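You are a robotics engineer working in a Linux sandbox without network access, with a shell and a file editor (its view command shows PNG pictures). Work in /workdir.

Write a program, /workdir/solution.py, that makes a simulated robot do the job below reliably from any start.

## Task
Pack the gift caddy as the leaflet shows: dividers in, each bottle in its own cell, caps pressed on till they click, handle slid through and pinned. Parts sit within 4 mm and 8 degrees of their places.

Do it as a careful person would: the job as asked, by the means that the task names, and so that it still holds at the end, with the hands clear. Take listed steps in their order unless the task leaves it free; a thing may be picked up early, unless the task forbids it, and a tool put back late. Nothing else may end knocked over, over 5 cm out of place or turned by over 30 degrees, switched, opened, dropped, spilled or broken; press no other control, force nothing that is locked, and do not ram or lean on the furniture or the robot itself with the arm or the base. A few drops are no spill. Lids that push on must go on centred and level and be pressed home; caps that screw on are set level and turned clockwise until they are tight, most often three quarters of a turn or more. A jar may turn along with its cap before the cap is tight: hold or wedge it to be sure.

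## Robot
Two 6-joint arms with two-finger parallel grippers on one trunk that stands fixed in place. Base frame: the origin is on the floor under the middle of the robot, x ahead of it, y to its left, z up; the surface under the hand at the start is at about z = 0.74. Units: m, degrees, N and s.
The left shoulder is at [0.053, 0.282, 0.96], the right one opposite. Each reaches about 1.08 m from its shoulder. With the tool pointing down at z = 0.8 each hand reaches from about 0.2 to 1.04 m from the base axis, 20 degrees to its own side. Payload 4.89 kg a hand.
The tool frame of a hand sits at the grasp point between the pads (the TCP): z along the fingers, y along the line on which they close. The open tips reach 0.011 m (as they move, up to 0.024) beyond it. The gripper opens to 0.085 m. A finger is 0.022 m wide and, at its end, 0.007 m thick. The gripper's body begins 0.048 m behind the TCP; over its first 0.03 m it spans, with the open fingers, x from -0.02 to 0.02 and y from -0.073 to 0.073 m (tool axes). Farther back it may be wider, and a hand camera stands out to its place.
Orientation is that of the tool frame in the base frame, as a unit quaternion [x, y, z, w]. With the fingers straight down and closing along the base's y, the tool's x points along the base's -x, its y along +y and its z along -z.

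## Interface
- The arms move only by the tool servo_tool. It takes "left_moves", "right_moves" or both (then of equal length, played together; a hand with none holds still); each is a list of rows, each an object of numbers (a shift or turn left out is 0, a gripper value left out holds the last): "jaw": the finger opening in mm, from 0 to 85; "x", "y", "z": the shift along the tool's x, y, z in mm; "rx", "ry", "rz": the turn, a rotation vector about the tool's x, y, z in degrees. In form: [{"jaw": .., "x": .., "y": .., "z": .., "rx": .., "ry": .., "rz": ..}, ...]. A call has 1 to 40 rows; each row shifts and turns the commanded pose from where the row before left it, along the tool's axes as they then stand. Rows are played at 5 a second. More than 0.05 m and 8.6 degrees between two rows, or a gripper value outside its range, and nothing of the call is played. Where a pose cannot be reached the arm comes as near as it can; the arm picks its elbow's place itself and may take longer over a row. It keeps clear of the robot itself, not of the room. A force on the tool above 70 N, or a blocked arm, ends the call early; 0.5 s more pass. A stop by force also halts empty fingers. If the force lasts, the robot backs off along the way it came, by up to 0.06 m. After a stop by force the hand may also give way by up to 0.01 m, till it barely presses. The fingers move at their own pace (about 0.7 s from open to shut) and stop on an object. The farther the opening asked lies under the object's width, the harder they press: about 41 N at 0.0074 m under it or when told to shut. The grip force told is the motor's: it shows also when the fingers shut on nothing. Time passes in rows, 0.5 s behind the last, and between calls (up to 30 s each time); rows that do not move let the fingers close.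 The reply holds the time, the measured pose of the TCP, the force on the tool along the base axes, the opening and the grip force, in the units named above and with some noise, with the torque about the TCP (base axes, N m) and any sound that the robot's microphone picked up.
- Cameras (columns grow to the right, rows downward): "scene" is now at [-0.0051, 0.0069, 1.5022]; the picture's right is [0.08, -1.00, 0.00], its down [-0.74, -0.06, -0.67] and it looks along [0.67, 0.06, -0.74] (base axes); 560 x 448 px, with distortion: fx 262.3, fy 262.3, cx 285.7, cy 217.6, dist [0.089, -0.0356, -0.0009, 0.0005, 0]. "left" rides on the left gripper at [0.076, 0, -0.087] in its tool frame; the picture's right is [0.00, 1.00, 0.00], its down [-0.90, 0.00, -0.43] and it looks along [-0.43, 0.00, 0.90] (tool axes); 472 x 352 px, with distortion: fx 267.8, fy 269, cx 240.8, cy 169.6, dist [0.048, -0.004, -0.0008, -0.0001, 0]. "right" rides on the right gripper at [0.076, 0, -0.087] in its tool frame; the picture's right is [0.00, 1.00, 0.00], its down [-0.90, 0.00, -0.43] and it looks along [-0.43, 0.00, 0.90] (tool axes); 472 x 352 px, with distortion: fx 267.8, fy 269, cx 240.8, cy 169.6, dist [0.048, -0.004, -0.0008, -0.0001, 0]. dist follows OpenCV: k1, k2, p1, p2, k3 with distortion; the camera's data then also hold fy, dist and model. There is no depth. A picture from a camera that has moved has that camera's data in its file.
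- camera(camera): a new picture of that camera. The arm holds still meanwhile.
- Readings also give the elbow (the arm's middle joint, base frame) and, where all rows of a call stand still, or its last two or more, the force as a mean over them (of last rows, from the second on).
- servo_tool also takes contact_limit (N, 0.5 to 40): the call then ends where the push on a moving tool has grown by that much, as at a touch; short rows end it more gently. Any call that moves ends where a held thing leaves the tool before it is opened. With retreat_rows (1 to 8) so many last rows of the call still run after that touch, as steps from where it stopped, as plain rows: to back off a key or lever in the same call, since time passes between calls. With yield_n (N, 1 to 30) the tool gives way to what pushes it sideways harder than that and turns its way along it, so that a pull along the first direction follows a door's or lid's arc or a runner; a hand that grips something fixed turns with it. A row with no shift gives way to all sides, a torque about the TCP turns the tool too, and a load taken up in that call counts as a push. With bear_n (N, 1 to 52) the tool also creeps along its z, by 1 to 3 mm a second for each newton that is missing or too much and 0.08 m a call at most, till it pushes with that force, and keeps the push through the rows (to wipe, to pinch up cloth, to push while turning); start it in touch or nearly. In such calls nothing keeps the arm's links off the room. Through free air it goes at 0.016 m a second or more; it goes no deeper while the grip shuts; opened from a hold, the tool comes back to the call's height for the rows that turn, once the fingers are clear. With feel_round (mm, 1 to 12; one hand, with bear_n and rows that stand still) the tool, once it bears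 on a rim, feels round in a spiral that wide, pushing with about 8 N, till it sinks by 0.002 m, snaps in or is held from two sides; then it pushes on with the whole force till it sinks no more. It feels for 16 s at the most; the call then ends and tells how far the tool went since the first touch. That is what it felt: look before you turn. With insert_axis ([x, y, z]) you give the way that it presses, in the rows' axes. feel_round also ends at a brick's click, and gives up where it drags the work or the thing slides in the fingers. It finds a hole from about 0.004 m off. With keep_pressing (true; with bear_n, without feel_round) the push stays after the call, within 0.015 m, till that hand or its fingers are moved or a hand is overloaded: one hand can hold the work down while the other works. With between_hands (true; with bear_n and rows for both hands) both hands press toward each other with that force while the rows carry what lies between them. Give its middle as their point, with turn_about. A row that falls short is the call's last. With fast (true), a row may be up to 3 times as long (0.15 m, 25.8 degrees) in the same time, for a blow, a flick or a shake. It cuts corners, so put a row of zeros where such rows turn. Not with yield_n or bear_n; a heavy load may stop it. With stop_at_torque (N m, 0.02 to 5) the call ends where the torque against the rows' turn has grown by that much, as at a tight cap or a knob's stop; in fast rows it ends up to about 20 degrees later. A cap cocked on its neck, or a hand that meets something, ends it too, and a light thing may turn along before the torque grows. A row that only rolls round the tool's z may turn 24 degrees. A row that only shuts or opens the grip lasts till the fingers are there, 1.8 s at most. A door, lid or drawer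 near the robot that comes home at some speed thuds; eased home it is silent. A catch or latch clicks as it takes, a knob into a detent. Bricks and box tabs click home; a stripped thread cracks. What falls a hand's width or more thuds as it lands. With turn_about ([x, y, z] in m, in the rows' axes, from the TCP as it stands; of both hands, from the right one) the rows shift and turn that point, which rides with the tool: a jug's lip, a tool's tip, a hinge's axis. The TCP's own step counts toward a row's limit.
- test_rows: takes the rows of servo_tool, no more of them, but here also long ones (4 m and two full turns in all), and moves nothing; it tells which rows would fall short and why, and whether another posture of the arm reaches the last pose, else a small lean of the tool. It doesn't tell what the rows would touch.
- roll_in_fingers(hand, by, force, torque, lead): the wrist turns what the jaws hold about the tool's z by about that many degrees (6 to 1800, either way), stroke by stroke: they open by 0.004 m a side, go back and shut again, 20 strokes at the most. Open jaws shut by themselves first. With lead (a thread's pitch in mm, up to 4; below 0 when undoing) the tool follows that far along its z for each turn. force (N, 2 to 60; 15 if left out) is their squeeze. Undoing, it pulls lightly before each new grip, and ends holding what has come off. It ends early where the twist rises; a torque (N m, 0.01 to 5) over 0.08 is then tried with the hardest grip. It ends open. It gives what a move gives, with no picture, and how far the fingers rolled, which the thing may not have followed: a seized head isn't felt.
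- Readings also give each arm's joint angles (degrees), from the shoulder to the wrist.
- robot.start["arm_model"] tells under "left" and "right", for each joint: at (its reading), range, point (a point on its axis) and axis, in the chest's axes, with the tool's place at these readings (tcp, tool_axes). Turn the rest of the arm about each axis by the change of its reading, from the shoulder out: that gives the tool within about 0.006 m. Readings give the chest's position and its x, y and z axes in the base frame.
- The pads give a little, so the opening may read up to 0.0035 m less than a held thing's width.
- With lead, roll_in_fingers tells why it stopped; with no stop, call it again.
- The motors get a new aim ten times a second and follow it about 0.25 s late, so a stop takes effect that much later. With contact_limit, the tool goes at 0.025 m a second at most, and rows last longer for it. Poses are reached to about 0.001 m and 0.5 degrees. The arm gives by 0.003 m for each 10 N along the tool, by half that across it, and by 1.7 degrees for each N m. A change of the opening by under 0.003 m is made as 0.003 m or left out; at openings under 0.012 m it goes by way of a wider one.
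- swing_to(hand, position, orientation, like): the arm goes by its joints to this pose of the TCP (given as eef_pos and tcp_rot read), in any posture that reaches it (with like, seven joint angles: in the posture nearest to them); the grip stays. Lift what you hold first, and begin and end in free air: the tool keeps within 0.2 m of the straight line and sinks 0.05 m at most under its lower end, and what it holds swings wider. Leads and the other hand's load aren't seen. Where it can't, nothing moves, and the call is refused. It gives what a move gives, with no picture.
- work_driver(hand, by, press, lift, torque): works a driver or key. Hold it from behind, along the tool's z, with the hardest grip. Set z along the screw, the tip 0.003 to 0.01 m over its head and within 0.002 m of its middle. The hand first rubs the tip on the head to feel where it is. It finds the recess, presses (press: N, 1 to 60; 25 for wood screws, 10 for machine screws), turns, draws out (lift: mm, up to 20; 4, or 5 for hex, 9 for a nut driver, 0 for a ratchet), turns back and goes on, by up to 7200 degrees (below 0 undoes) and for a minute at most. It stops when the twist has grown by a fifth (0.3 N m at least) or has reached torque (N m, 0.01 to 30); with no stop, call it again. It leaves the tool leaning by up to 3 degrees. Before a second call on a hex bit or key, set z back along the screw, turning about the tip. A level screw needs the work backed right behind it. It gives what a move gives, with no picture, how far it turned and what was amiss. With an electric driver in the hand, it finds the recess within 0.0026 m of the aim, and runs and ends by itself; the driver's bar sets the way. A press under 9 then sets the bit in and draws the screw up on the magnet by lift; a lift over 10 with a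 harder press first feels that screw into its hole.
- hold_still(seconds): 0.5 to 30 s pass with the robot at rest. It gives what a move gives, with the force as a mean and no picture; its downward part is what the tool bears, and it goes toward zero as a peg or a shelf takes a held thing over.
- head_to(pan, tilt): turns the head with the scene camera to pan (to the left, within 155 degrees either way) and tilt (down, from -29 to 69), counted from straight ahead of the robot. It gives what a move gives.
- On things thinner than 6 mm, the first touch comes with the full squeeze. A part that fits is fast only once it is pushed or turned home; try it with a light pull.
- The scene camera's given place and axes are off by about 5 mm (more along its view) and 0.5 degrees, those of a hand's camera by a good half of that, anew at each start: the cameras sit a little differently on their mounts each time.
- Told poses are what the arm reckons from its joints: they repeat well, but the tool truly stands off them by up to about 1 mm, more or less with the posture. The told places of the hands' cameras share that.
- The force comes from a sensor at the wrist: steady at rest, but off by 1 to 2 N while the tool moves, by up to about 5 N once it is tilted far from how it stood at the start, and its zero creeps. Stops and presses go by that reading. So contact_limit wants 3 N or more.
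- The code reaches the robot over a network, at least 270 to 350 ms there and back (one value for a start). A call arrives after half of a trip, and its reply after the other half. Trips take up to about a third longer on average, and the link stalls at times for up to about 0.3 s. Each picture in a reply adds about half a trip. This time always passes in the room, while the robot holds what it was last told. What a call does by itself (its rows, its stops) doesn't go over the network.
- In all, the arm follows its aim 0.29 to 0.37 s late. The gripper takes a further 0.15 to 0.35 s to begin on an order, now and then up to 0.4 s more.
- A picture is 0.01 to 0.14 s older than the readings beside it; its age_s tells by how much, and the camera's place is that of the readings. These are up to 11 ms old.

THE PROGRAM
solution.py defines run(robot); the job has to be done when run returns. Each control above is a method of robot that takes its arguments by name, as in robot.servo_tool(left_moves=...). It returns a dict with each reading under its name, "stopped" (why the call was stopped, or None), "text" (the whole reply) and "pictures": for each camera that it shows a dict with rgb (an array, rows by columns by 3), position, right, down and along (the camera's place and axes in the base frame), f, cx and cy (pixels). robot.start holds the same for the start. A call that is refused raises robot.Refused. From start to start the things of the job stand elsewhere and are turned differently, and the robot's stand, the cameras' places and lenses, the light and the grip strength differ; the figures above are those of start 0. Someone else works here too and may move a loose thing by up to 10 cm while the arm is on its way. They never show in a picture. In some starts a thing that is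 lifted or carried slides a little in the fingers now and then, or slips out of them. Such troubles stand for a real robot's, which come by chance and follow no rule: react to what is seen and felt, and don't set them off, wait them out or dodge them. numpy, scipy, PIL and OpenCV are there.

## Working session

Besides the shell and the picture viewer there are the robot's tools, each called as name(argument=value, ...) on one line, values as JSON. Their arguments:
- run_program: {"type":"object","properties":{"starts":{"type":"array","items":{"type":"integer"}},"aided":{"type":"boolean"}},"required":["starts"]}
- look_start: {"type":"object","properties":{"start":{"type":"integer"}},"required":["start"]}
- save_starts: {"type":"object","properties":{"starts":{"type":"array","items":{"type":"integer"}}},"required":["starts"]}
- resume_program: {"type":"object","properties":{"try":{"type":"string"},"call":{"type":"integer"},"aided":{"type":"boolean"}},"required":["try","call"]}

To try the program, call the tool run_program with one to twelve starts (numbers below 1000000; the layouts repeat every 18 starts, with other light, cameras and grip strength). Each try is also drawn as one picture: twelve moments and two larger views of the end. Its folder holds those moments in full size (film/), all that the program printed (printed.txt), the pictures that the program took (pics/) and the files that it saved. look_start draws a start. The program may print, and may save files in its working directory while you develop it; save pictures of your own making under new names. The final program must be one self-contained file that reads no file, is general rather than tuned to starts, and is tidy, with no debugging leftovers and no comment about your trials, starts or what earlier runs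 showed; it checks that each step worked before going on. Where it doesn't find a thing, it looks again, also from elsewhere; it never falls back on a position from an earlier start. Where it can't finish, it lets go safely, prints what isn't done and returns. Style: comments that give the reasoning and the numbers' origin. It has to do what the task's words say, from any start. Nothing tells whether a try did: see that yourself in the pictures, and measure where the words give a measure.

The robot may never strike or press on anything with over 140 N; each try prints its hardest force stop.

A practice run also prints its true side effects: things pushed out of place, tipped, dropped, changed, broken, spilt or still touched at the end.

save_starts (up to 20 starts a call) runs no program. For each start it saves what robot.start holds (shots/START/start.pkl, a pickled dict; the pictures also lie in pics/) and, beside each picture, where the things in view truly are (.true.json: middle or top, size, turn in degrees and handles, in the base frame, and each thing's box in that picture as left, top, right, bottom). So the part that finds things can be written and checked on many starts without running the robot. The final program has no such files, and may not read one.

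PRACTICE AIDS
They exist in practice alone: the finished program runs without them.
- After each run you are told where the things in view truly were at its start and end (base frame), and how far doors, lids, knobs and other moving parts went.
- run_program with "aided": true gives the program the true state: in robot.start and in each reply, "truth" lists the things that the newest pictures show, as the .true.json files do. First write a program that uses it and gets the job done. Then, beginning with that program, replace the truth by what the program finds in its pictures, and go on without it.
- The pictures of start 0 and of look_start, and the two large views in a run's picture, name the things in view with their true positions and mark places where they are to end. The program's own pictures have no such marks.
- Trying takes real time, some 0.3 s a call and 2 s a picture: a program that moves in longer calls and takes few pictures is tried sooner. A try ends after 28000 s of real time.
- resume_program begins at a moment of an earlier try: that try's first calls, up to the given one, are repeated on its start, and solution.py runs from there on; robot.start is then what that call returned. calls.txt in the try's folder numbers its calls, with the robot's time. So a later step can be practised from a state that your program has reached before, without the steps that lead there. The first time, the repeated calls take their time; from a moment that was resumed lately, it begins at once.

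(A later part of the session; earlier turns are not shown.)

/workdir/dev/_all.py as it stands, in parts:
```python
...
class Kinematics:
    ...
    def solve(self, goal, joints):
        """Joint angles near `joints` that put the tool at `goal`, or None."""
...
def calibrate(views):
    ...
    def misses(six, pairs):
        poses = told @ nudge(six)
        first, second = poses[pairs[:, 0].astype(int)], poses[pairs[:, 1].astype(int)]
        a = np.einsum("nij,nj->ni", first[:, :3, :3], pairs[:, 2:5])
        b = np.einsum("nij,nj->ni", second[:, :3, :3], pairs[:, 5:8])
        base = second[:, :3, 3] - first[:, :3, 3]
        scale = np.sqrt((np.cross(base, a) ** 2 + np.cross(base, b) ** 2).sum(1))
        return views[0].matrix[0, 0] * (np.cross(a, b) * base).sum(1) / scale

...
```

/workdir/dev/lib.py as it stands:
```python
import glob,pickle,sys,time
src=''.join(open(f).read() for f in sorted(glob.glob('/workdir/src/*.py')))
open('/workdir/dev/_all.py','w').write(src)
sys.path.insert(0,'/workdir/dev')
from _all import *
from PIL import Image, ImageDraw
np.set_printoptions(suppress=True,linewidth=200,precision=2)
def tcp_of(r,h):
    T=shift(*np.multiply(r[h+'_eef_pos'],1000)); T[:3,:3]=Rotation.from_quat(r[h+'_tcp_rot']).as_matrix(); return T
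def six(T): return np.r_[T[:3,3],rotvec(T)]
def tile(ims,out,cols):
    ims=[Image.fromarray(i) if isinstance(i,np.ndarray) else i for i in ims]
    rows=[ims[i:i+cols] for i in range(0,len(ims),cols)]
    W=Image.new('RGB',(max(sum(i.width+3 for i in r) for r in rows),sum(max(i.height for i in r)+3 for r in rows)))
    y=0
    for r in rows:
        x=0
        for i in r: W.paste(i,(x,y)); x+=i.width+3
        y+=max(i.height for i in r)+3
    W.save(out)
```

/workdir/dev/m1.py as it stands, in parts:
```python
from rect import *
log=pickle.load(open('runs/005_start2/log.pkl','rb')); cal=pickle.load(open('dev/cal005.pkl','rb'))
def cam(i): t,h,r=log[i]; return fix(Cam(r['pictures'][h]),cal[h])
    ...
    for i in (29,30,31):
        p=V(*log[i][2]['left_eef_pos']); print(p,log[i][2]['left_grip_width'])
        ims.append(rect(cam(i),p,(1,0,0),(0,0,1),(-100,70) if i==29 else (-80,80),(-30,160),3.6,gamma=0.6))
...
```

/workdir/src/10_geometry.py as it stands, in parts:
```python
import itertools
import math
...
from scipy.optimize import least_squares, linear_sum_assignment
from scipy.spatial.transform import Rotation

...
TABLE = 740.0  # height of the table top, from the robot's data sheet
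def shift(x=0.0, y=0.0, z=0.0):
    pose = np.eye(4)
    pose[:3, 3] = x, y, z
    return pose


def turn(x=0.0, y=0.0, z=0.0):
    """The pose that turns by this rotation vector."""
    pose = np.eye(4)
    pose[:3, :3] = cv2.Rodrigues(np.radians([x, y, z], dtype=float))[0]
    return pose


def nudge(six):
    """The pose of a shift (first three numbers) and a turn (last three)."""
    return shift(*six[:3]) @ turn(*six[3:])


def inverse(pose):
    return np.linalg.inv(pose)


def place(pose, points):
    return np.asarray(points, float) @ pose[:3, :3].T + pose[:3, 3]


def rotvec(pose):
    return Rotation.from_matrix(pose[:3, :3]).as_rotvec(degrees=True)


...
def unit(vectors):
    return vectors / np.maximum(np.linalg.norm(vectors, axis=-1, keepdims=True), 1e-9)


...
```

View /workdir/pics/a.png

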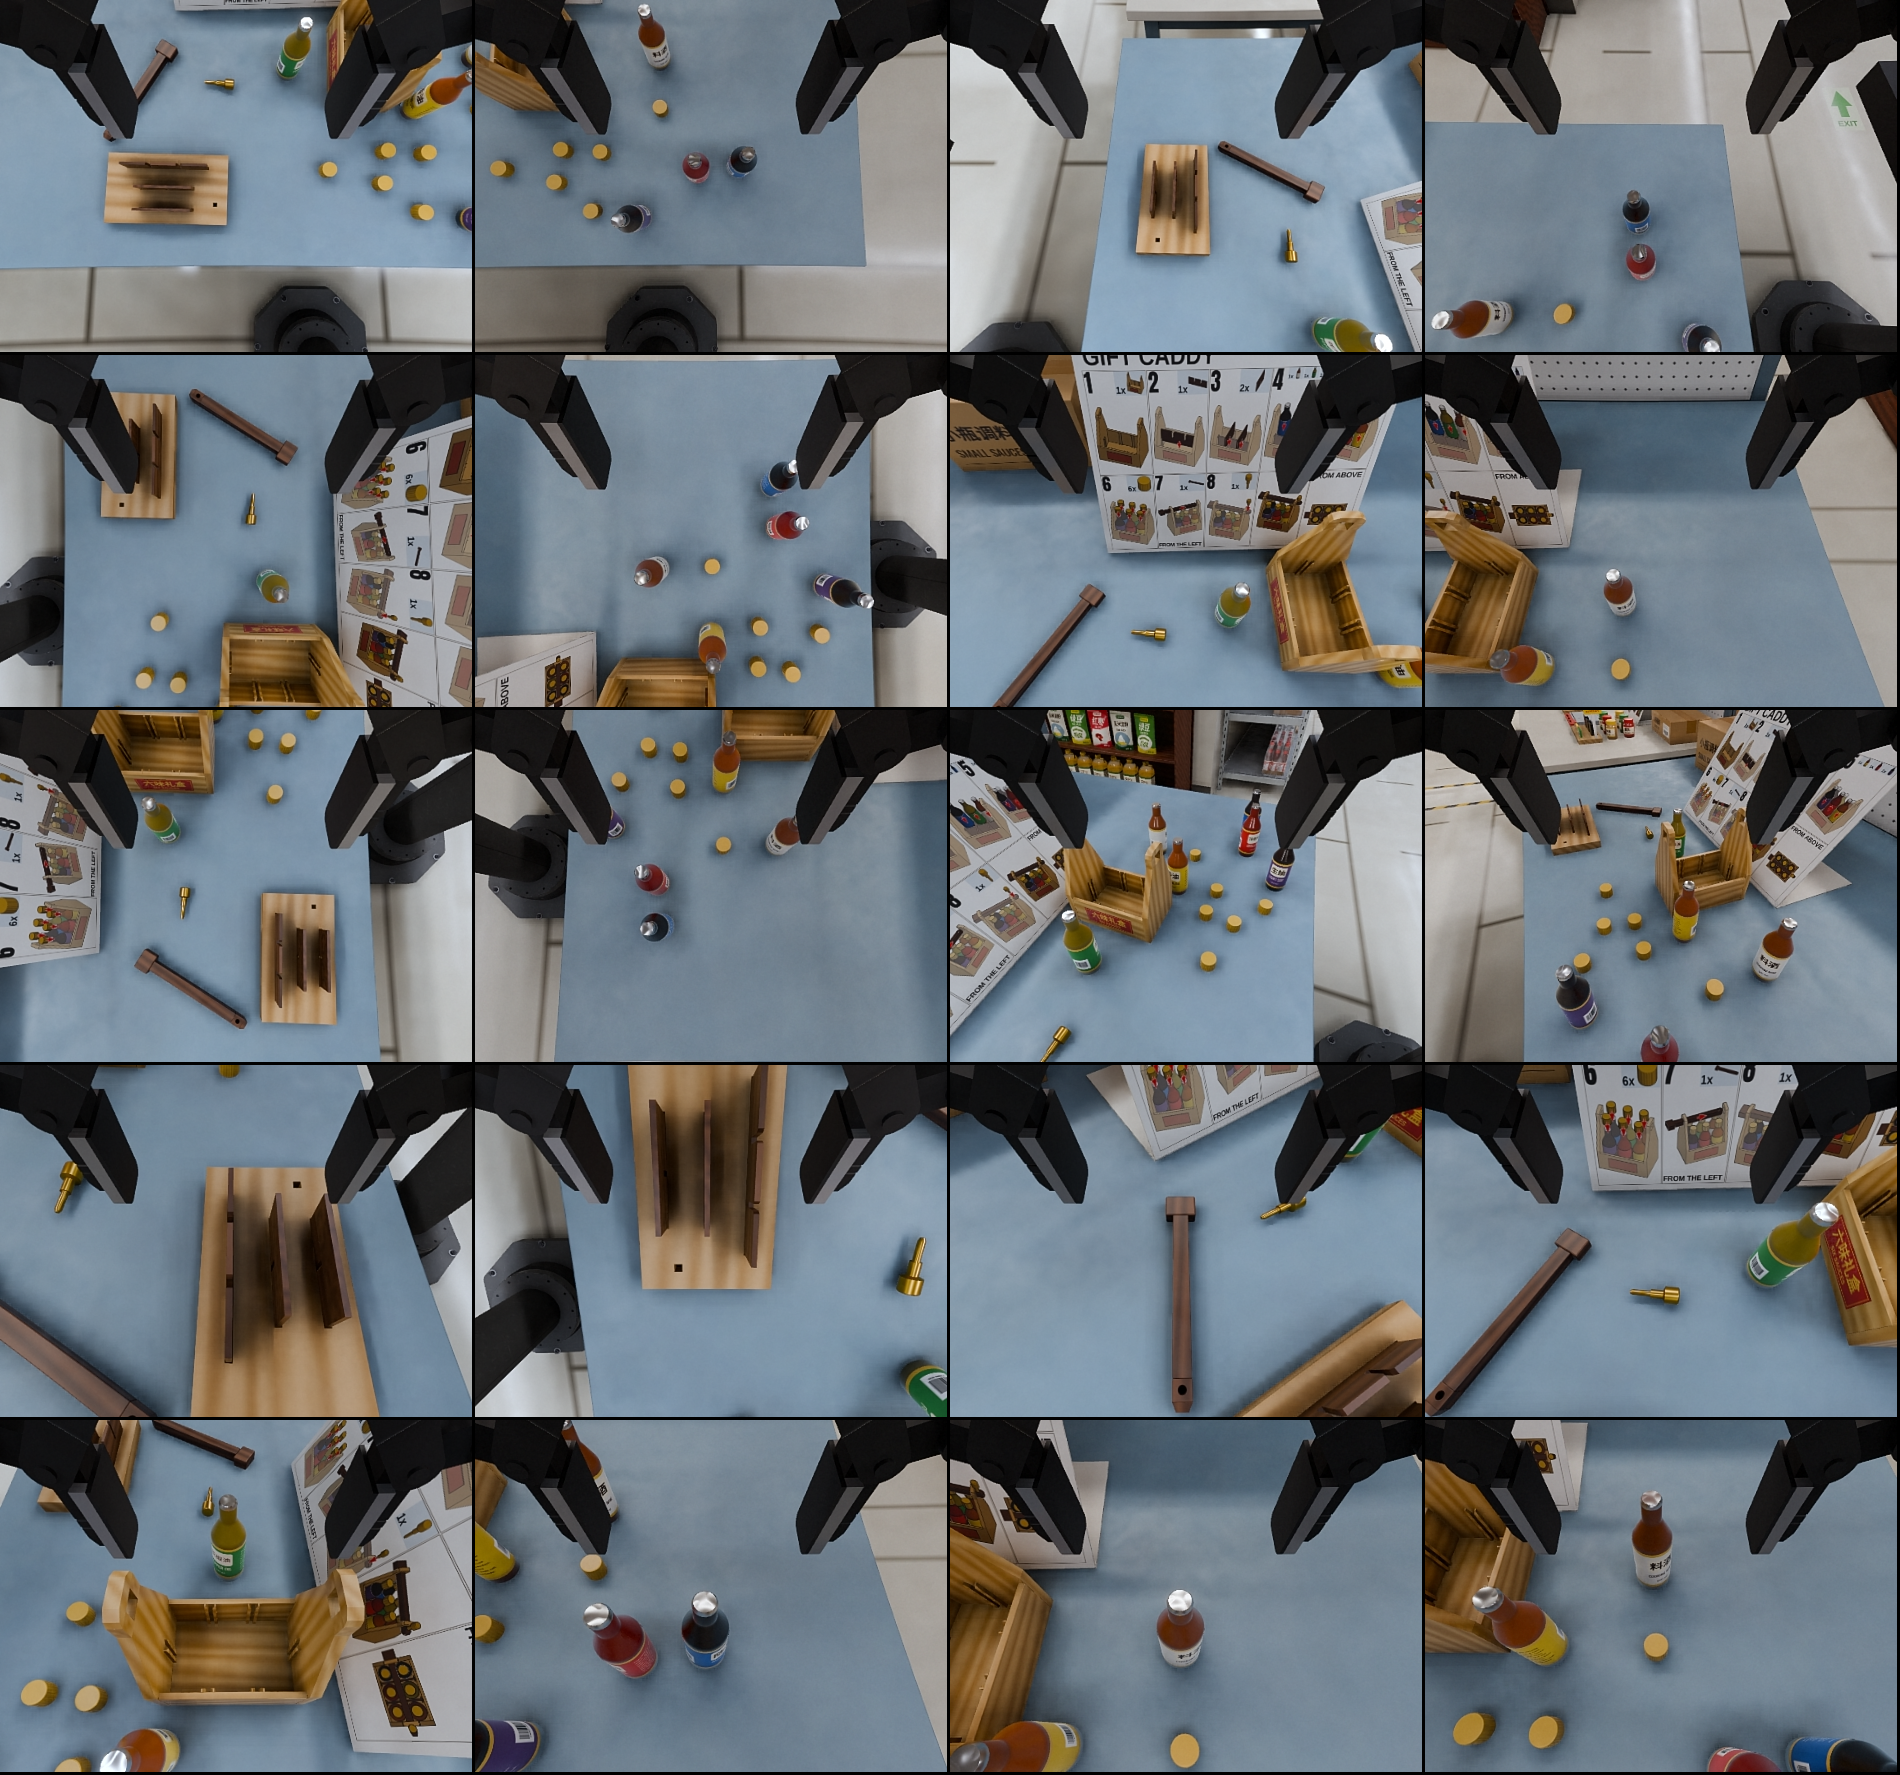

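```bash
cd /workdir; sed -i 's/^from scipy.spatial.transform import Rotation/from scipy.spatial import ConvexHull\nfrom scipy.spatial.transform import Rotation/; s/^import itertools/import functools\nimport itertools/' src/10_geometry.py
cat > src/25_shapes.py <<'E'

# ---------------------------------------------------------------------------
# Shapes.  The sizes were measured on close-up pictures of the parts.
# ---------------------------------------------------------------------------

class Shape:
    """A body made of convex solids, each given by its corners."""

    def __init__(self, *solids, spacing=2.0):
        self.solids = [np.array(corners, float) for corners in solids]
        self.hulls = [ConvexHull(corners) for corners in self.solids]
        self.planes = [np.unique(hull.equations.round(6), axis=0) for hull in self.hulls]
        self.spacing = spacing

    def distance(self, points, skip=None):
        """How far points lie outside the body (a little too short near its corners)."""
        return np.min([(points @ planes[:, :3].T + planes[:, 3]).max(1)
                       for k, planes in enumerate(self.planes) if k != skip]
                      + [np.full(len(points), np.inf)], axis=0)

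    def hides(self, eye, points, margin):
        """Which points lie behind the body, grown by `margin`, as seen from `eye`."""
        hidden = np.zeros(len(points), bool)
        for planes in self.planes:
            height = planes[:, :3] @ eye + planes[:, 3] - margin
            slope = (points - eye) @ planes[:, :3].T
            crossing = -height / np.where(slope == 0.0, 1e-9, slope)
            enters = np.where(slope < 0.0, crossing, 0.0).max(1)
            leaves = np.where(slope >= 0.0, crossing, 1.0).min(1)
            hidden |= np.maximum(enters, 0.0) < np.minimum(leaves, 1.0)
        return hidden

    @functools.cached_property
    def edges(self):
        """Points along the edges: place, direction and the two faces' normals."""
        found = []
        for k, hull in enumerate(self.hulls):
            rows = []
            for face, (corners, neighbours) in enumerate(zip(hull.simplices, hull.neighbors)):
                for corner, other in enumerate(neighbours):
                    first, second = hull.equations[[face, other], :3]
                    if other > face and first @ second < 1.0 - 1e-6:
                        a, b = hull.points[np.delete(corners, corner)]
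                        count = math.ceil(np.linalg.norm(b - a) / self.spacing)
                        rows += [(a + (b - a) * (i + 0.5) / count, unit(b - a), first, second)
                                 for i in range(count)]
            rows = np.array(rows)
            # Where two solids join there is no edge to be seen.
            found.append(rows[self.distance(rows[:, 0], skip=k) > 0.2])
        return np.concatenate(found)

    @functools.cached_property
    def skin(self):
        """Points some 6 mm apart on the body, for measuring clearance."""
        points = np.concatenate(self.solids + [self.edges[:, 0]])
        low, high = points.min(0), points.max(0)
        grid = np.stack(np.meshgrid(*[np.linspace(a, b, int((b - a) / 8.0) + 2)
                                      for a, b in zip(low, high)]), -1).reshape(-1, 3)
        points = np.r_[points, grid[np.abs(self.distance(grid) + 2.0) < 2.1]]
        return points[np.unique(np.round(points / 6.0), axis=0, return_index=True)[1]]


def box(xs, ys, zs):
    return list(itertools.product(xs, ys, zs))


def slab(outline, axis, span):
    """A flat outline, drawn out along `axis` (0, 1 or 2) over `span`."""
    return [np.insert(np.array(corner, float), axis, end) for corner in outline for end in span]


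def lathe(*profile, sides=48):
    """A round solid about z through these (radius, z) pairs."""
    angles = np.linspace(0.0, 2.0 * np.pi, sides, endpoint=False)
    return [(r * np.cos(a), r * np.sin(a), z) for r, z in profile for a in angles]


def mirrored(outline):
    return [(side * u, v) for u, v in outline for side in (-1, 1)]


# The caddy stands on its origin, with the gables along x and the label on -y.
FLOOR, RIM, GABLE_IN, GABLE_OUT, GABLE_TOP, HOLE = 8.0, 58.0, 68.0, 78.0, 170.0, 152.0
CADDY = Shape(
    box((-68, 68), (-44.5, 44.5), (0, FLOOR)),
    *[box((-68, 68), (side * 44.5, side * 50.5), (0, RIM)) for side in (-1, 1)],
    *[slab(outline, 0, (end * GABLE_IN, end * GABLE_OUT)) for end in (-1, 1) for outline in (
        mirrored([(50.5, 0), (50.5, 66), (20, 143.4)]),
        itertools.product((8.6, 20), (143.4, 160.6)),
        itertools.product((-8.6, -20), (143.4, 160.6)),
        mirrored([(20, 160.6), (20, 162), (17.5, 167), (12, GABLE_TOP)]))],
    spacing=3.0)

# Dividers stand on their origin and run along x.
DIVIDER_HEIGHT = 50.0
LONG_DIVIDER = Shape(
    box((-67, 67), (-2, 2), (0, 25)),
    *[box(xs, (-2, 2), (25, DIVIDER_HEIGHT)) for xs in ((-67, -25.5), (-20.5, 20.5), (25.5, 67))],
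    spacing=1.5)
SHORT_DIVIDER = Shape(
    box((-44, 44), (-2, 2), (25, DIVIDER_HEIGHT)),
    *[box(xs, (-2, 2), (0, 25)) for xs in ((-44, -2.5), (2.5, 44))],
    spacing=1.5)

# The rack lies along x; its dividers stand 35 mm apart, the long one on +y.
RACK = Shape(box((-95, 95), (-60, 60), (0, 18)), spacing=4.0)

BOTTLE_HEIGHT = 124.0
BOTTLE = Shape(lathe((18.5, 0), (20, 2), (20, 74), (19.3, 78), (9, 100)),
               lathe((9, 100), (9, BOTTLE_HEIGHT)))
CAP_HEIGHT = 20.0
CAP = Shape(lathe((12.5, 0), (12.5, CAP_HEIGHT)), spacing=1.5)

# The handle's origin is its middle; its tip points along +x.
HANDLE = Shape(box((-100, -77), (-16, 16), (-8, 8)),
               box((-77, 92), (-8, 8), (-8, 8)) + box((100,), (-4.5, 4.5), (-4.5, 4.5)))
PIN_HOLE = 84.5

# The pin's origin is its middle; its tip points along +x.
PIN = Shape(*[place(turn(y=90.0), lathe(*profile, sides=32)) for profile in (
    ((9, -26), (9, -11)), ((5, -11), (5, 4)), ((3, 4), (3, 22), (1.2, 26)))], spacing=1.0)


def reach_of_tips(jaw):
    """How far the fingertips reach past the TCP: 11 mm open, on 57 mm long links."""
    return 11.0 + math.sqrt(57.0 ** 2 - (jaw / 2 - 5.0) ** 2) - math.sqrt(57.0 ** 2 - 37.5 ** 2)


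def pad(jaw, side):
    tip = reach_of_tips(jaw)
    corner = [(7.5 + 3.5 * math.cos(a), tip - 3.5 + 3.5 * math.sin(a)) for a in np.linspace(0, np.pi / 2, 4)]
    return slab(mirrored(corner + [(11, tip - 37.5)]), 1, (side * jaw / 2, side * (jaw / 2 + 7.0)))


@functools.lru_cache(maxsize=None)
def fingers(jaw):
    """The moving parts of a hand at this opening, in its tool frame."""
    half, tip = jaw / 2.0, reach_of_tips(jaw)
    knuckle = 63.0 + min(jaw, 60.0) / 6.0
    solids = []
    for side in (-1, 1):
        link = [(half, tip - 38), (half + 15, tip - 38), (half + 33, tip - 46),
                (knuckle, -62), (knuckle, -80), (8, -85)]
        solids += [pad(jaw, side),
                   box((-8, 8), (side * (half + 7), side * (half + 13.5)), (tip - 38, tip - 6)),
                   [(x, side * y, z) for y, z in link for x in np.array([-1, 1]) * (14 if z > -40 else 19.5)]]
    return solids


@functools.lru_cache(maxsize=None)
def hand_shape(jaw):
    """A whole hand: fingers, palm, wrist, camera, its bracket and the box opposite."""
    return Shape(*fingers(jaw),
                 slab(mirrored([(12, -48), (42, -82), (38, -105)]), 0, (-19.5, 19.5)),
                 lathe((38, -100), (38, -195), sides=12),
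                 lathe((58, -195), (58, -300), sides=12),
                 slab([(62, -94), (82, -84), (100, -102), (78, -120)], 1, (-16, 16)),
                 slab([(36, -112), (36, -130), (72, -104), (72, -116)], 1, (-8, 8)),
                 box((-57, -28), (-18, 18), (-125, -83)), spacing=6.0)

E
cat > src/30_camera.py <<'E'

# ---------------------------------------------------------------------------
# Pictures
# ---------------------------------------------------------------------------

TABLE_COLOUR = np.array([120.0, 142.0, 160.0])  # the table's blue under neutral light


def ramp(values, zero, one):
    return np.clip((values - zero) / (one - zero), 0.0, 1.0)


def sample(image, pixels):
    """Values of an image at these pixels, which may have any leading shape."""
    flat = pixels.reshape(-1, 2).astype(np.float32)
    padded = np.resize(flat, (-(-len(flat) // 1024), 1024, 2))
    values = cv2.remap(image, padded, None, cv2.INTER_LINEAR, borderMode=cv2.BORDER_REPLICATE)
    return values.reshape(-1, *image.shape[2:])[:len(flat)].reshape(pixels.shape[:-1] + image.shape[2:])


class View:
    """One picture with its camera's place, corrected by `mount`.

    `hands` lists the (shape, pose) of the hands, which hide what is behind them.
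    """

    def __init__(self, picture, mount=np.eye(4), gains=np.ones(3), hands=()):
        self.rgb = picture["rgb"]
        self.colour = (self.rgb * gains).astype(np.float32)
        self.hands = list(hands)
        self.told = shift(*np.multiply(picture["position"], 1000.0))
        axes = np.transpose([picture["right"], picture["down"], picture["along"]])
        self.told[:3, :3] = Rotation.from_matrix(axes).as_matrix()
        self.pose = self.told @ mount
        self.matrix = np.array([[picture["f"], 0.0, picture["cx"]],
                                [0.0, picture.get("fy", picture["f"]), picture["cy"]],
                                [0.0, 0.0, 1.0]])
        self.dist = np.array(picture.get("dist", np.zeros(5)), float)

    @property
    def eye(self):
        return self.pose[:3, 3]

    def project(self, points):
        """Pixels of base-frame points; those behind the camera go far outside."""
        local = (np.asarray(points, float) - self.eye) @ self.pose[:3, :3]
        depth = np.maximum(local[..., 2], 1.0)
        x, y = local[..., 0] / depth, local[..., 1] / depth
        k1, k2, p1, p2, k3 = self.dist
        r2 = np.minimum(x * x + y * y, 2.0)
        gain = 1.0 + r2 * (k1 + r2 * (k2 + r2 * k3))
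        u = x * gain + 2 * p1 * x * y + p2 * (r2 + 2 * x * x)
        v = y * gain + 2 * p2 * x * y + p1 * (r2 + 2 * y * y)
        pixels = np.stack([u, v], -1) * self.matrix[[0, 1], [0, 1]] + self.matrix[:2, 2]
        return np.where(local[..., 2:] > 1.0, np.clip(pixels, -2e3, 2e3), -2e3)

    def rays(self, pixels):
        """Directions of these pixels in the camera's own axes."""
        flat = cv2.undistortPoints(np.reshape(pixels, (-1, 1, 2)).astype(float), self.matrix, self.dist)
        return np.c_[flat.reshape(-1, 2), np.ones(len(flat))]

    def covers(self, pixels, border=3.0):
        size = np.array(self.rgb.shape[1::-1]) - 1.0
        return ((pixels > border) & (pixels < size - border)).all(-1)

    def sees(self, points, others=()):
        """Which points are in the picture and not behind a hand or one of `others`."""
        seen = self.covers(self.project(points))
        for shape, pose in self.hands + list(others):
            back = inverse(pose)
            seen[seen] = ~shape.hides(place(back, self.eye), place(back, points[seen]), 1.0)
        return seen

    @functools.cached_property
    def table(self):
        """For each pixel, from 0 to 1, how much it looks like the table, lit or shaded."""
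        logs = np.log((cv2.GaussianBlur(self.colour, (0, 0), 0.7) + 2.0) / TABLE_COLOUR)
        red, green, blue = np.moveaxis(logs, -1, 0)
        # The bare table stays within -0.1 and +0.15 of its mean blueness; white
        # paper lies at -0.29 and the vinegar's blue label beyond +0.8.
        return (ramp(blue - red, -0.21, -0.13) * ramp(blue - red, 0.55, 0.35)
                * ramp(np.abs(green - (red + blue) / 2), 0.14, 0.08)
                * ramp(green, -1.15, -0.85)).astype(np.float32)


def white_balance(views):
    """Gains for red, green and blue that give the table its known colour."""
    spots = np.array(box(range(550, 900, 10), range(-300, 500, 10), (TABLE,)))
    colours = []
    for view in views:
        pixels = view.project(spots)
        colours.append(sample(view.rgb, pixels[view.covers(pixels)]))
    colours = np.concatenate(colours).astype(float)
    colours = colours[colours.sum(1) > 200.0]
    # The table is the bluest thing that covers much of this patch.
    blueness = colours[:, 2] / (colours[:, 0] + 1.0)
    return TABLE_COLOUR / np.median(colours[blueness > 0.85 * np.percentile(blueness, 75)], axis=0)


class Outline:
    """The edges of a shape that a view should show, and the picture across them."""

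    STEP = 0.25  # pixels between the samples across an edge

    def __init__(self, shape, pose, view, others, reach):
        points, along, first, second = np.moveaxis(shape.edges, 1, 0)
        eye = place(inverse(pose), view.eye)
        sight = unit(eye - points)
        facing = np.array([(first * sight).sum(1), (second * sight).sum(1)])
        rim = (facing.min(0) <= 0.0) & (facing.max(0) > 0.0)
        crease = (facing.min(0) > 0.1) & ((first * second).sum(1) < 0.6)
        keep = np.flatnonzero(rim | crease)
        keep = keep[~shape.hides(eye, points[keep] + 0.5 * sight[keep], -0.05)]
        keep = keep[view.sees(place(pose, points[keep]), others)]
        self.view, self.points, self.rim = view, points[keep], rim[keep]
        self.pixels = view.project(place(pose, self.points))
        tangent = unit(view.project(place(pose, self.points + 0.1 * along[keep])) - self.pixels)
        outward = view.project(place(pose, self.points + 0.1 * (first + second)[keep])) - self.pixels
        self.normal = tangent[:, ::-1] * (1.0, -1.0)
        self.normal *= np.where((self.normal * outward).sum(1) < 0.0, -1.0, 1.0)[:, None]
        # Pixels that each edge point moves outward per mm or degree of the pose.
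        self.slopes = np.transpose([self.moved(pose @ nudge(0.01 * step)) * 100.0 for step in np.eye(6)])
        if len(keep):
            self._read(tangent, reach)

    def moved(self, pose):
        return ((self.view.project(place(pose, self.points)) - self.pixels) * self.normal).sum(1)

    def _read(self, tangent, reach):
        self.offsets = np.arange(-reach, reach + self.STEP / 2, self.STEP)
        across = self.pixels[:, None] + self.offsets[:, None] * self.normal[:, None]
        colour = np.mean([sample(self.view.colour, across + side * tangent[:, None])
                          for side in (-0.8, 0.0, 0.8)], axis=0)
        change = ndimage.gaussian_filter1d(colour, 0.7 / self.STEP, axis=1, order=1, mode="nearest")
        self.contrast = np.linalg.norm(change, axis=2) / self.STEP
        # No part has the table's colour, so the table can only lie outside a rim.
        inside = sample(self.view.table, across - 2.0 * self.normal[:, None])
        outside = sample(self.view.table, across + 2.0 * self.normal[:, None])
        fits = (1.0 - inside) * np.where(self.rim[:, None], 0.7 + 0.3 * outside, 0.7 * (1.0 - outside))
        middle = self.contrast[:, 1:-1]
        peak = np.pad((middle > self.contrast[:, :-2]) & (middle >= self.contrast[:, 2:]), ((0, 0), (1, 1)))
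        # Grain and wood figure change by up to 3 levels a pixel, edges by 8 and more.
        self.strength = peak * fits * ramp(self.contrast, 2.0, 12.0)

    def nearest(self, expected, within):
        """Where the picture's best edge near `expected` lies, and how sure it is."""
        score = self.strength * np.exp(-0.5 * ((self.offsets - expected[:, None]) / within) ** 2)
        rows, best = np.arange(len(score)), np.clip(score.argmax(1), 1, len(self.offsets) - 2)
        a, b, c = (self.contrast[rows, best + k] for k in (-1, 0, 1))
        vertex = np.clip(0.5 * (a - c) / np.minimum(a - 2.0 * b + c, -1e-6), -0.5, 0.5)
        return self.offsets[best] + vertex * self.STEP, self.strength[rows, best]


class Fit:
    """A shape laid onto its edges in one or more views.

    `slack` tells how far each of the pose's six numbers, in the shape's own
    axes, may be off (0: it is known).  `share` is the part of the expected
    edges that were found, `count` their number, `spread` the doubt that remains.
    """

    def __init__(self, shape, pose, views, slack, others=()):
        self.pose, self.share, self.count = pose, 0.0, 0
        self.slack = np.array(slack, float)
        self.spread = self.slack.copy()
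        self.outlines = []
        for searching in (True, False, False):
            outlines = [Outline(shape, self.pose, view, others, 40.0 if searching else 5.0) for view in views]
            self.outlines = [outline for outline in outlines if len(outline.points)]
            if sum(len(outline.points) for outline in self.outlines) < 12:
                self.share, self.count = 0.0, 0
                return
            slopes = np.concatenate([outline.slopes for outline in self.outlines]) * self.slack
            step = self._search(slopes) if searching else self._refine(slopes, inverse(pose) @ self.pose)
            self.pose = self.pose @ nudge(step * self.slack)

    def _search(self, slopes):
        """Try poses all over the slack, then ever closer round the best one."""
        strength = np.concatenate([outline.strength for outline in self.outlines])
        some = np.linspace(0, len(slopes) - 1, min(len(slopes), 400)).astype(int)
        slopes, strength = slopes[some], strength[some]
        free = np.count_nonzero(self.slack)
        trials = np.random.default_rng(0).uniform(-1.0, 1.0, (2500, 6)) * (self.slack > 0)
        best, span, middle = np.zeros(6), 1.0, strength.shape[1] // 2
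        for _ in range(4):
            pitch = span * np.sqrt((slopes ** 2).sum(1).mean()) / len(trials) ** (1.0 / free)
            width = max(0.7, pitch) / Outline.STEP
            soft = ndimage.gaussian_filter1d(strength, width, axis=1, mode="constant") * width * 2.5
            steps = np.clip(np.r_[[best], best + span * trials], -1.0, 1.0)
            columns = np.clip(np.rint(steps @ slopes.T / Outline.STEP).astype(int) + middle, 0, 2 * middle)
            best = steps[np.minimum(soft, 1.0)[np.arange(len(some)), columns].sum(1).argmax()]
            span *= 0.45
        return best

    def _refine(self, slopes, gone):
        """Least squares on the nearest edges; stray ones lose their weight."""
        gone = np.r_[gone[:3, 3], rotvec(gone)] / np.maximum(self.slack, 1e-9) * (self.slack > 0)
        step = np.zeros(6)
        for within in (1.5, 1.0, 0.7, 0.7):
            found, sure = np.concatenate([
                outline.nearest(outline.slopes @ (step * self.slack), within)
                for outline in self.outlines], axis=1)
            miss = found - slopes @ step
            weight = sure * np.maximum(1.0 - (miss / (2.0 * within)) ** 2, 0.0) ** 2
            # What the picture leaves open stays near the first guess.
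            normal = slopes.T @ (weight[:, None] * slopes) + np.eye(6)
            step = np.linalg.solve(normal, slopes.T @ (weight * found) - gone)
        self.hits = (np.abs(found - slopes @ step) < 1.0) & (sure > 0.1)
        self.share, self.count = self.hits.mean(), int(self.hits.sum())
        self.spread = np.sqrt(np.diag(np.linalg.inv(normal))) * self.slack
        return step

E
cat >> dev/lib.py <<'E'
def draw_fit(f,s=3,pad=14,size=None,vi=0):
    o=f.outlines[vi]; n0=sum(len(q.points) for q in f.outlines[:vi]); hits=f.hits[n0:n0+len(o.points)]
    uv=o.view.project(place(f.pose,o.points)); h,w=o.view.rgb.shape[:2]
    x0,y0=np.maximum(uv.min(0)-pad,0).astype(int); x1,y1=np.minimum(uv.max(0)+pad,(w,h)).astype(int)
    if size: s=min(size[0]/(x1-x0),size[1]/(y1-y0))
    im=Image.fromarray(o.view.rgb[y0:y1,x0:x1]).resize((int((x1-x0)*s),int((y1-y0)*s)),Image.BICUBIC); d=ImageDraw.Draw(im)
    for (u,v),k in zip((uv-(x0,y0)+.5)*s,hits): d.rectangle([u-.7,v-.7,u+.7,v+.7],fill=(0,255,0) if k else (255,0,0))
    d.text((2,2),f'{f.share:.2f} {f.count}',fill=(255,255,0))
    return im
E
cat > dev/pad1.py <<'E'
from lib import *
cal=pickle.load(open('dev/cal006.pkl','rb'))
ims=[]
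for s,h in ((0,'left'),(1,'right')):
    log=pickle.load(open(f'runs/006_start{s}/log.pkl','rb'))
    L=[r for t,c,r in log if c==h and t in('start','survey')]
    M,told=cal[s,h]
    p=dict(L[0]['pictures'][h]); p['rgb']=np.mean([r['pictures'][h]['rgb'] for r in L],0).astype(np.uint8)
    v=View(p); v.pose=told@M; v.table=np.zeros(v.rgb.shape[:2],np.float32)
    f=Fit(Shape(pad(85.1,-1),pad(85.1,1),spacing=1),np.eye(4),[v],(3,3,3,0,0,0))
    print(six(f.pose),f.share)
    v.rgb=(255*(v.rgb/255)**.6).astype(np.uint8)
    ims.append(draw_fit(f,4.5,20))
tile(ims,'pics/a.png',1)
E
python3 dev/pad1.py
```

```text
[-0.21  0.41  0.16  0.    0.    0.  ] 0.6887755102040817
[-1.07 -1.   -0.62  0.    0.    0.  ] 0.6913265306122449
```

View /workdir/pics/a.png

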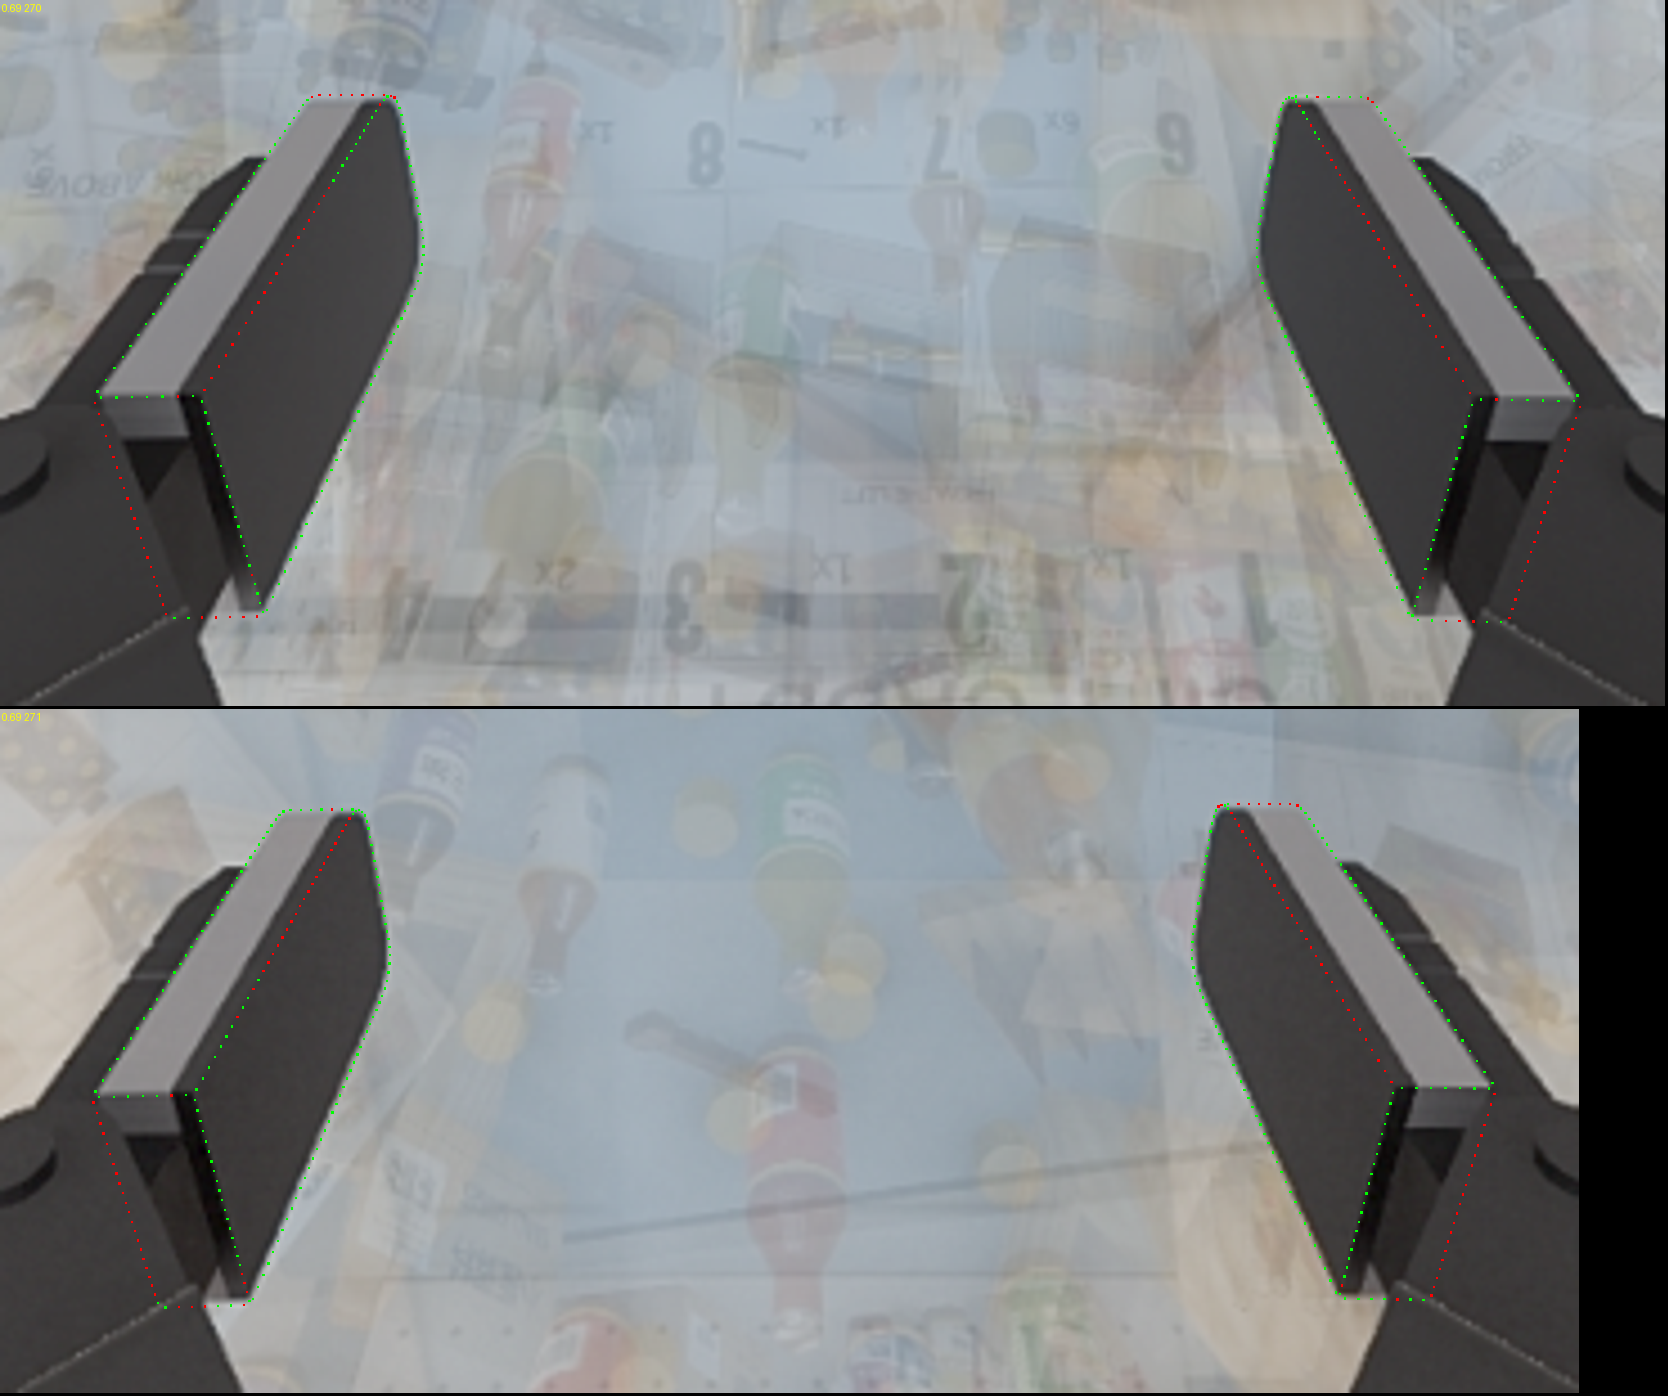

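```bash
cd /workdir; cat > dev/pad2.py <<'E'
from lib import *
import os
def matches(views):
    sift = cv2.SIFT_create(contrastThreshold=0.01, enable_precise_upscale=True); F=[]
    for view in views:
        keys, looks = sift.detectAndCompute(cv2.cvtColor(view.rgb, cv2.COLOR_RGB2GRAY), None)
        F.append((view.rays([key.pt for key in keys]), looks))
    pairs=[]
    for i, j in itertools.combinations(range(len(views)), 2):
        for best, second in cv2.BFMatcher().knnMatch(F[i][1], F[j][1], k=2):
            a, b = F[i][0][best.queryIdx], F[j][0][best.trainIdx]
            if best.distance < 0.75 * second.distance and np.linalg.norm(a - b) > 0.02: pairs.append(np.r_[i, j, a, b])
    return np.array(pairs)
def misses(told,s,pairs):
    poses = told @ nudge(s)
    first, second = poses[pairs[:, 0].astype(int)], poses[pairs[:, 1].astype(int)]
    a = np.einsum("nij,nj->ni", first[:, :3, :3], pairs[:, 2:5]); b = np.einsum("nij,nj->ni", second[:, :3, :3], pairs[:, 5:8])
    base = second[:, :3, 3] - first[:, :3, 3]
    return 268 * (np.cross(a, b) * base).sum(1) / np.sqrt((np.cross(base, a) ** 2 + np.cross(base, b) ** 2).sum(1))
def lines(p):
    hy=42.55
    return [((-11+p[0],hy,-23),(-11+p[0],hy,5)), ((-7,hy,10.7+p[1]),(6.5,hy,10.7+p[1])), ((11,43.9+p[2],-25),(11,43.9+p[2],5)),
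            ((11,49.55+p[3],-25),(11,49.55+p[3],-4)), ((11,44.8,-26.5+p[4]),(11,48.6,-26.5+p[4]))]
N=(28,14,30,20,6)
def pts(p): return np.concatenate([np.linspace(a,b,n)*(1,s,1) for s in (-1,1) for (a,b),n in zip(lines(p),N)])
ID=np.concatenate([[k+5*s]*n for s in (0,1) for k,n in enumerate(N)])
class Marks(Shape):
    def __init__(s):
        s.planes=[]; P=pts(np.zeros(5)); al=np.concatenate([[unit(np.subtract(b,a))]*n for q in (-1,1) for (a,b),n in zip(lines(np.zeros(5)),N)])
        f=np.tile([.6,0,-.8],(len(P),1)); s.edges=np.stack([P,al,f,-f],1)
sets=[]
for path in [f'runs/006_start{s}' for s in (0,1,3,5,7,11)]+['runs/005_start2']+sorted(glob.glob('runs/007_start*')):
    log=pickle.load(open(path+'/log.pkl','rb'))
    for h in ('left','right'):
        L=[r for t,c,r in log if c==h and t in('start','survey','cal','tilt')]
        vs=[View(r['pictures'][h]) for r in L]
        ms=[inverse(tcp_of(r,h))@v.told for r,v in zip(L,vs)]
        told=ms[0]@nudge(np.mean([six(inverse(ms[0])@m) for m in ms],0))
        p=dict(L[0]['pictures'][h]); p['rgb']=np.mean([r['pictures'][h]['rgb'] for r in L],0)
        v=View(p); v.pose=told; v.table=np.zeros(v.rgb.shape[:2],np.float32)
        f=Fit(Marks(),np.eye(4),[v],(9,9,9,1,1,1))
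        o=Outline(Marks(),f.pose,v,(),5); off,sure=o.nearest(np.zeros(len(o.points)),1.5)
        assert len(o.points)==len(ID)
        M=inverse(told)@inverse(f.pose)@told
        pr=matches(vs); T=np.array([q.told for q in vs]); pr=pr[np.abs(misses(T,six(M),pr))<4]
        sets.append(dict(name=path[5:]+h[0],told=told,v=v,uv=o.pixels+off[:,None]*o.normal,n=o.normal,w=(sure>.1)*1.,pr=pr,T=T,M=six(M),share=f.share,jaw=np.mean([r[h+'_grip_width'] for r in L])))
def padres(S,s,p):
    S['v'].pose=S['told']@nudge(s); return ((S['v'].project(pts(p))-S['uv'])*S['n']).sum(1)*S['w']
def allres(x):
    return np.concatenate([np.r_[padres(S,x[5+6*i:11+6*i],x[:5]),misses(S['T'],x[5+6*i:11+6*i],S['pr'])] for i,S in enumerate(sets)])
x=np.r_[np.zeros(5),np.concatenate([S['M'] for S in sets])]
x=least_squares(allres,x,loss='cauchy',f_scale=0.3).x; p=x[:5]; print('params',p)
A=[]
for i,S in enumerate(sets):
    j=x[5+6*i:11+6*i]
    a=least_squares(lambda s:padres(S,s,p),j,loss='cauchy',f_scale=.3).x
    b=least_squares(lambda s:misses(S['T'],s,S['pr']),j,loss='cauchy',f_scale=.3).x
    tf=lambda s:six(S['told']@nudge(s)@inverse(S['told']@nudge(j)))
    r=padres(S,j,p)
    print(S['name'].ljust(13),len(S['pr']),round(S['jaw']*1e3,2),'pad-joint',tf(a),'sift-joint',tf(b),np.array([np.median(r[ID==k]) for k in range(10)]))
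pickle.dump({S['name']:(nudge(x[5+6*i:11+6*i]),S['told']) for i,S in enumerate(sets)},open('dev/cal.pkl','wb'))
E
time python3 dev/pad2.py
```

```text
params [ 0.16 -0.22  0.11 -0.43 -0.4 ]
006_start0l   614 85.2 pad-joint [-0.02 -0.01 -0.04 -0.05 -0.09 -0.04] sift-joint [ 0.12  0.39  0.38  0.06 -0.04  0.01] [ 0.08  0.01 -0.12  0.11 -0.02 -0.08 -0.05  0.13 -0.05 -0.06]
006_start0r   209 85.2 pad-joint [-0.01 -0.02 -0.01 -0.04 -0.03 -0.05] sift-joint [ 0.25  0.2   0.78  0.01 -0.04  0.03] [ 0.11  0.01 -0.13  0.08 -0.03 -0.15 -0.06  0.15 -0.05  0.01]
006_start1l   431 85.1 pad-joint [0.03 0.01 0.03 0.02 0.1  0.04] sift-joint [ 0.05  0.4  -0.15  0.05 -0.    0.  ] [-0.09 -0.08  0.14 -0.04 -0.09  0.15  0.03 -0.19  0.11 -0.03]
006_start1r   282 85.1 pad-joint [-0.03 -0.01 -0.04 -0.02 -0.11 -0.02] sift-joint [ 0.37  0.    0.53 -0.03 -0.06  0.03] [ 0.07  0.04 -0.1   0.06 -0.02 -0.09 -0.09  0.11 -0.01  0.05]
006_start3l   1113 85.2 pad-joint [ 0.01 -0.04  0.04 -0.03  0.06 -0.11] sift-joint [ 0.02  0.59 -0.58  0.07  0.02  0.05] [-0.17 -0.06  0.14 -0.06 -0.25  0.11  0.11 -0.09  0.06  0.15]
006_start3r   192 85.2 pad-joint [-0.02 -0.01 -0.03 -0.   -0.09 -0.01] sift-joint [ 0.07  0.2  -0.03  0.02  0.01  0.02] [ 0.04  0.03 -0.04  0.   -0.01 -0.04 -0.08  0.03  0.02  0.08]
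006_start5l   601 85.1 pad-joint [-0.01 -0.01 -0.05 -0.04 -0.07 -0.04] sift-joint [-0.34  0.26  0.61  0.05  0.04 -0.  ] [ 0.09  0.01 -0.09  0.09 -0.06 -0.1  -0.1   0.11 -0.03 -0.01]
006_start5r   214 85.1 pad-joint [-0.01 -0.   -0.01 -0.05 -0.04 -0.03] sift-joint [-0.92 -1.06 -0.55 -0.12  0.13 -0.13] [-0.03 -0.06  0.03  0.    0.03  0.02 -0.09 -0.03  0.06 -0.03]
006_start7l   821 85.3 pad-joint [ 0.02 -0.03 -0.01 -0.05  0.04 -0.09] sift-joint [-0.27  0.67  0.33  0.07  0.02  0.03] [-0.1  -0.05  0.13 -0.03 -0.2   0.06  0.04 -0.1   0.07 -0.02]
006_start7r   295 85.3 pad-joint [-0.   -0.   -0.    0.01 -0.01 -0.  ] sift-joint [-0.07 -0.43  0.29 -0.06 -0.    0.05] [ 0.07  0.02 -0.1   0.05 -0.06 -0.11 -0.03  0.05  0.03  0.11]
006_start11l  601 85.3 pad-joint [-0.01 -0.01 -0.02 -0.   -0.06 -0.03] sift-joint [ 0.    0.72 -0.08  0.09 -0.    0.02] [ 0.05 -0.02 -0.08  0.08 -0.19 -0.03 -0.04  0.08 -0.02  0.13]
006_start11r  289 85.3 pad-joint [0.04 0.06 0.01 0.05 0.12 0.15] sift-joint [ 0.15  0.26 -0.05  0.05 -0.02 -0.06] [-0.07 -0.13  0.16 -0.08  0.09  0.2  -0.06 -0.27  0.13 -0.29]
005_start2l   3642 85.1 pad-joint [ 0.05  0.    0.14 -0.11  0.24 -0.02] sift-joint [-0.04  0.12 -0.48  0.02  0.03  0.01] [-0.21 -0.37  0.23 -0.02  0.21  0.22  0.07 -0.22  0.15 -0.21]
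005_start2r   2339 85.1 pad-joint [-0.01 -0.   -0.04 -0.04 -0.08 -0.03] sift-joint [-0.1  -0.22  0.29 -0.03 -0.   -0.02] [ 0.06 -0.01 -0.07  0.07 -0.04 -0.06 -0.11  0.06 -0.02 -0.03]
real	0m35.232s
user	0m46.354s
sys	0m1.548s
```

```bash
cd /workdir; python3 - <<'E'
s=open('dev/pad2.py').read()
head=s[:s.index('def padres')]
head=head.replace("sets.append(dict(","""v0=v.colour; alt={}
        for g in (1,1.5,2.2):
            v.colour=(255*(v0/255)**g*(1.5**(g-1))).astype(np.float32); oo=Outline(Marks(),f.pose,v,(),5); of,su=oo.nearest(np.zeros(len(o.points)),1.5); alt[g]=oo.pixels+of[:,None]*oo.normal
        dark=np.sign(sample(v0,o.pixels+(off[:,None]+2)*o.normal).sum(1)-sample(v0,o.pixels+(off[:,None]-2)*o.normal).sum(1))
        sets.append(dict(alt=alt,dark=dark,""")
tail='''
for g,useb in ((1,0),(1.5,0),(2.2,0),(1,1)):
    def padres(S,s,p):
        S['v'].pose=S['told']@nudge(s[:6]); return np.r_[(((S['v'].project(pts(p))-S['alt'][g])*S['n']).sum(1)+useb*s[6]*S['dark'])*S['w'],s[6]*.3]
    p=np.array([.16,-.22,.11,-.43,-.4]); X=[np.r_[S['M'],0] for S in sets]
    if 'sift' not in sets[0]:
        for S in sets: S['sub']=S['pr'][::max(1,len(S['pr'])//600)]; S['sift']=1
    for it in range(2):
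        X=[least_squares(lambda s:padres(S,s,p),x,loss='cauchy',f_scale=.3).x for S,x in zip(sets,X)]
        # line offsets: each trial refits the pads, and the room's rays judge the result
        def tot(q):
            out=[]
            for S,x in zip(sets,X):
                r=padres(S,x,q); J=S.setdefault('J',None)
                if J is None: S['J']=J=np.linalg.pinv(np.transpose([(padres(S,x+1e-3*e,q)-r)*1e3 for e in np.eye(7)]))
                y=x-J@(r-S.setdefault('r0',padres(S,x,p))); out+=[padres(S,y,q),misses(S['T'],y[:6],S['sub'])]
            return np.concatenate(out)
        p=least_squares(tot,p,loss='cauchy',f_scale=.3,diff_step=1e-2,max_nfev=8).x
        for S in sets: S.pop('J'); S.pop('r0')
    X=[least_squares(lambda s:padres(S,s,p),x,loss='cauchy',f_scale=.3).x for S,x in zip(sets,X)]
    D=[]
    for S,x in zip(sets,X):
        j=least_squares(lambda s:np.r_[padres(S,s,p),3*misses(S['T'],s[:6],S['pr'])],x,loss='cauchy',f_scale=.6).x
        D.append(six(S['told']@nudge(x[:6])@inverse(S['told']@nudge(j[:6]))))
    print(g,useb,'p',p,'res',np.median([np.std(padres(S,x,p)) for S,x in zip(sets,X)]).round(3),'mean',np.mean(D,0),'sd',np.std(D,0).round(3)*10,'bias',np.array(X)[:,6])
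'''
open('dev/pad3.py','w').write(head+tail)
E
time python3 dev/pad3.py
```

```text
1 0 p [ 0.46 -0.    0.31 -0.18  0.19] res 0.111 mean [ 0.   -0.01  0.02 -0.03 -0.04 -0.02] sd [0.22 0.28 1.59 0.41 0.79 0.69] bias [0. 0. 0. 0. 0. 0. 0. 0. 0. 0. 0. 0. 0. 0.]
1.5 0 p [ 0.36  0.14  0.36 -0.23  0.24] res 0.085 mean [ 0.   -0.01  0.03 -0.02 -0.03 -0.01] sd [0.17 0.3  1.4  0.42 0.42 0.76] bias [0. 0. 0. 0. 0. 0. 0. 0. 0. 0. 0. 0. 0. 0.]
2.2 0 p [ 0.27  0.29  0.43 -0.26  0.3 ] res 0.076 mean [ 0.01 -0.01  0.03 -0.02 -0.02 -0.01] sd [0.16 0.31 1.25 0.43 0.34 0.8 ] bias [0. 0. 0. 0. 0. 0. 0. 0. 0. 0. 0. 0. 0. 0.]
1 1 p [ 0.46 -0.18  0.18 -0.22 -0.05] res 0.069 mean [ 0.   -0.01  0.01 -0.02 -0.02 -0.01] sd [0.14 0.3  1.04 0.4  0.3  0.76] bias [ 0.24  0.25  0.01  0.22  0.02  0.16  0.23  0.11  0.04  0.21  0.22 -0.02 -0.05  0.2 ]
real	0m34.466s
user	0m42.305s
sys	0m1.688s
```

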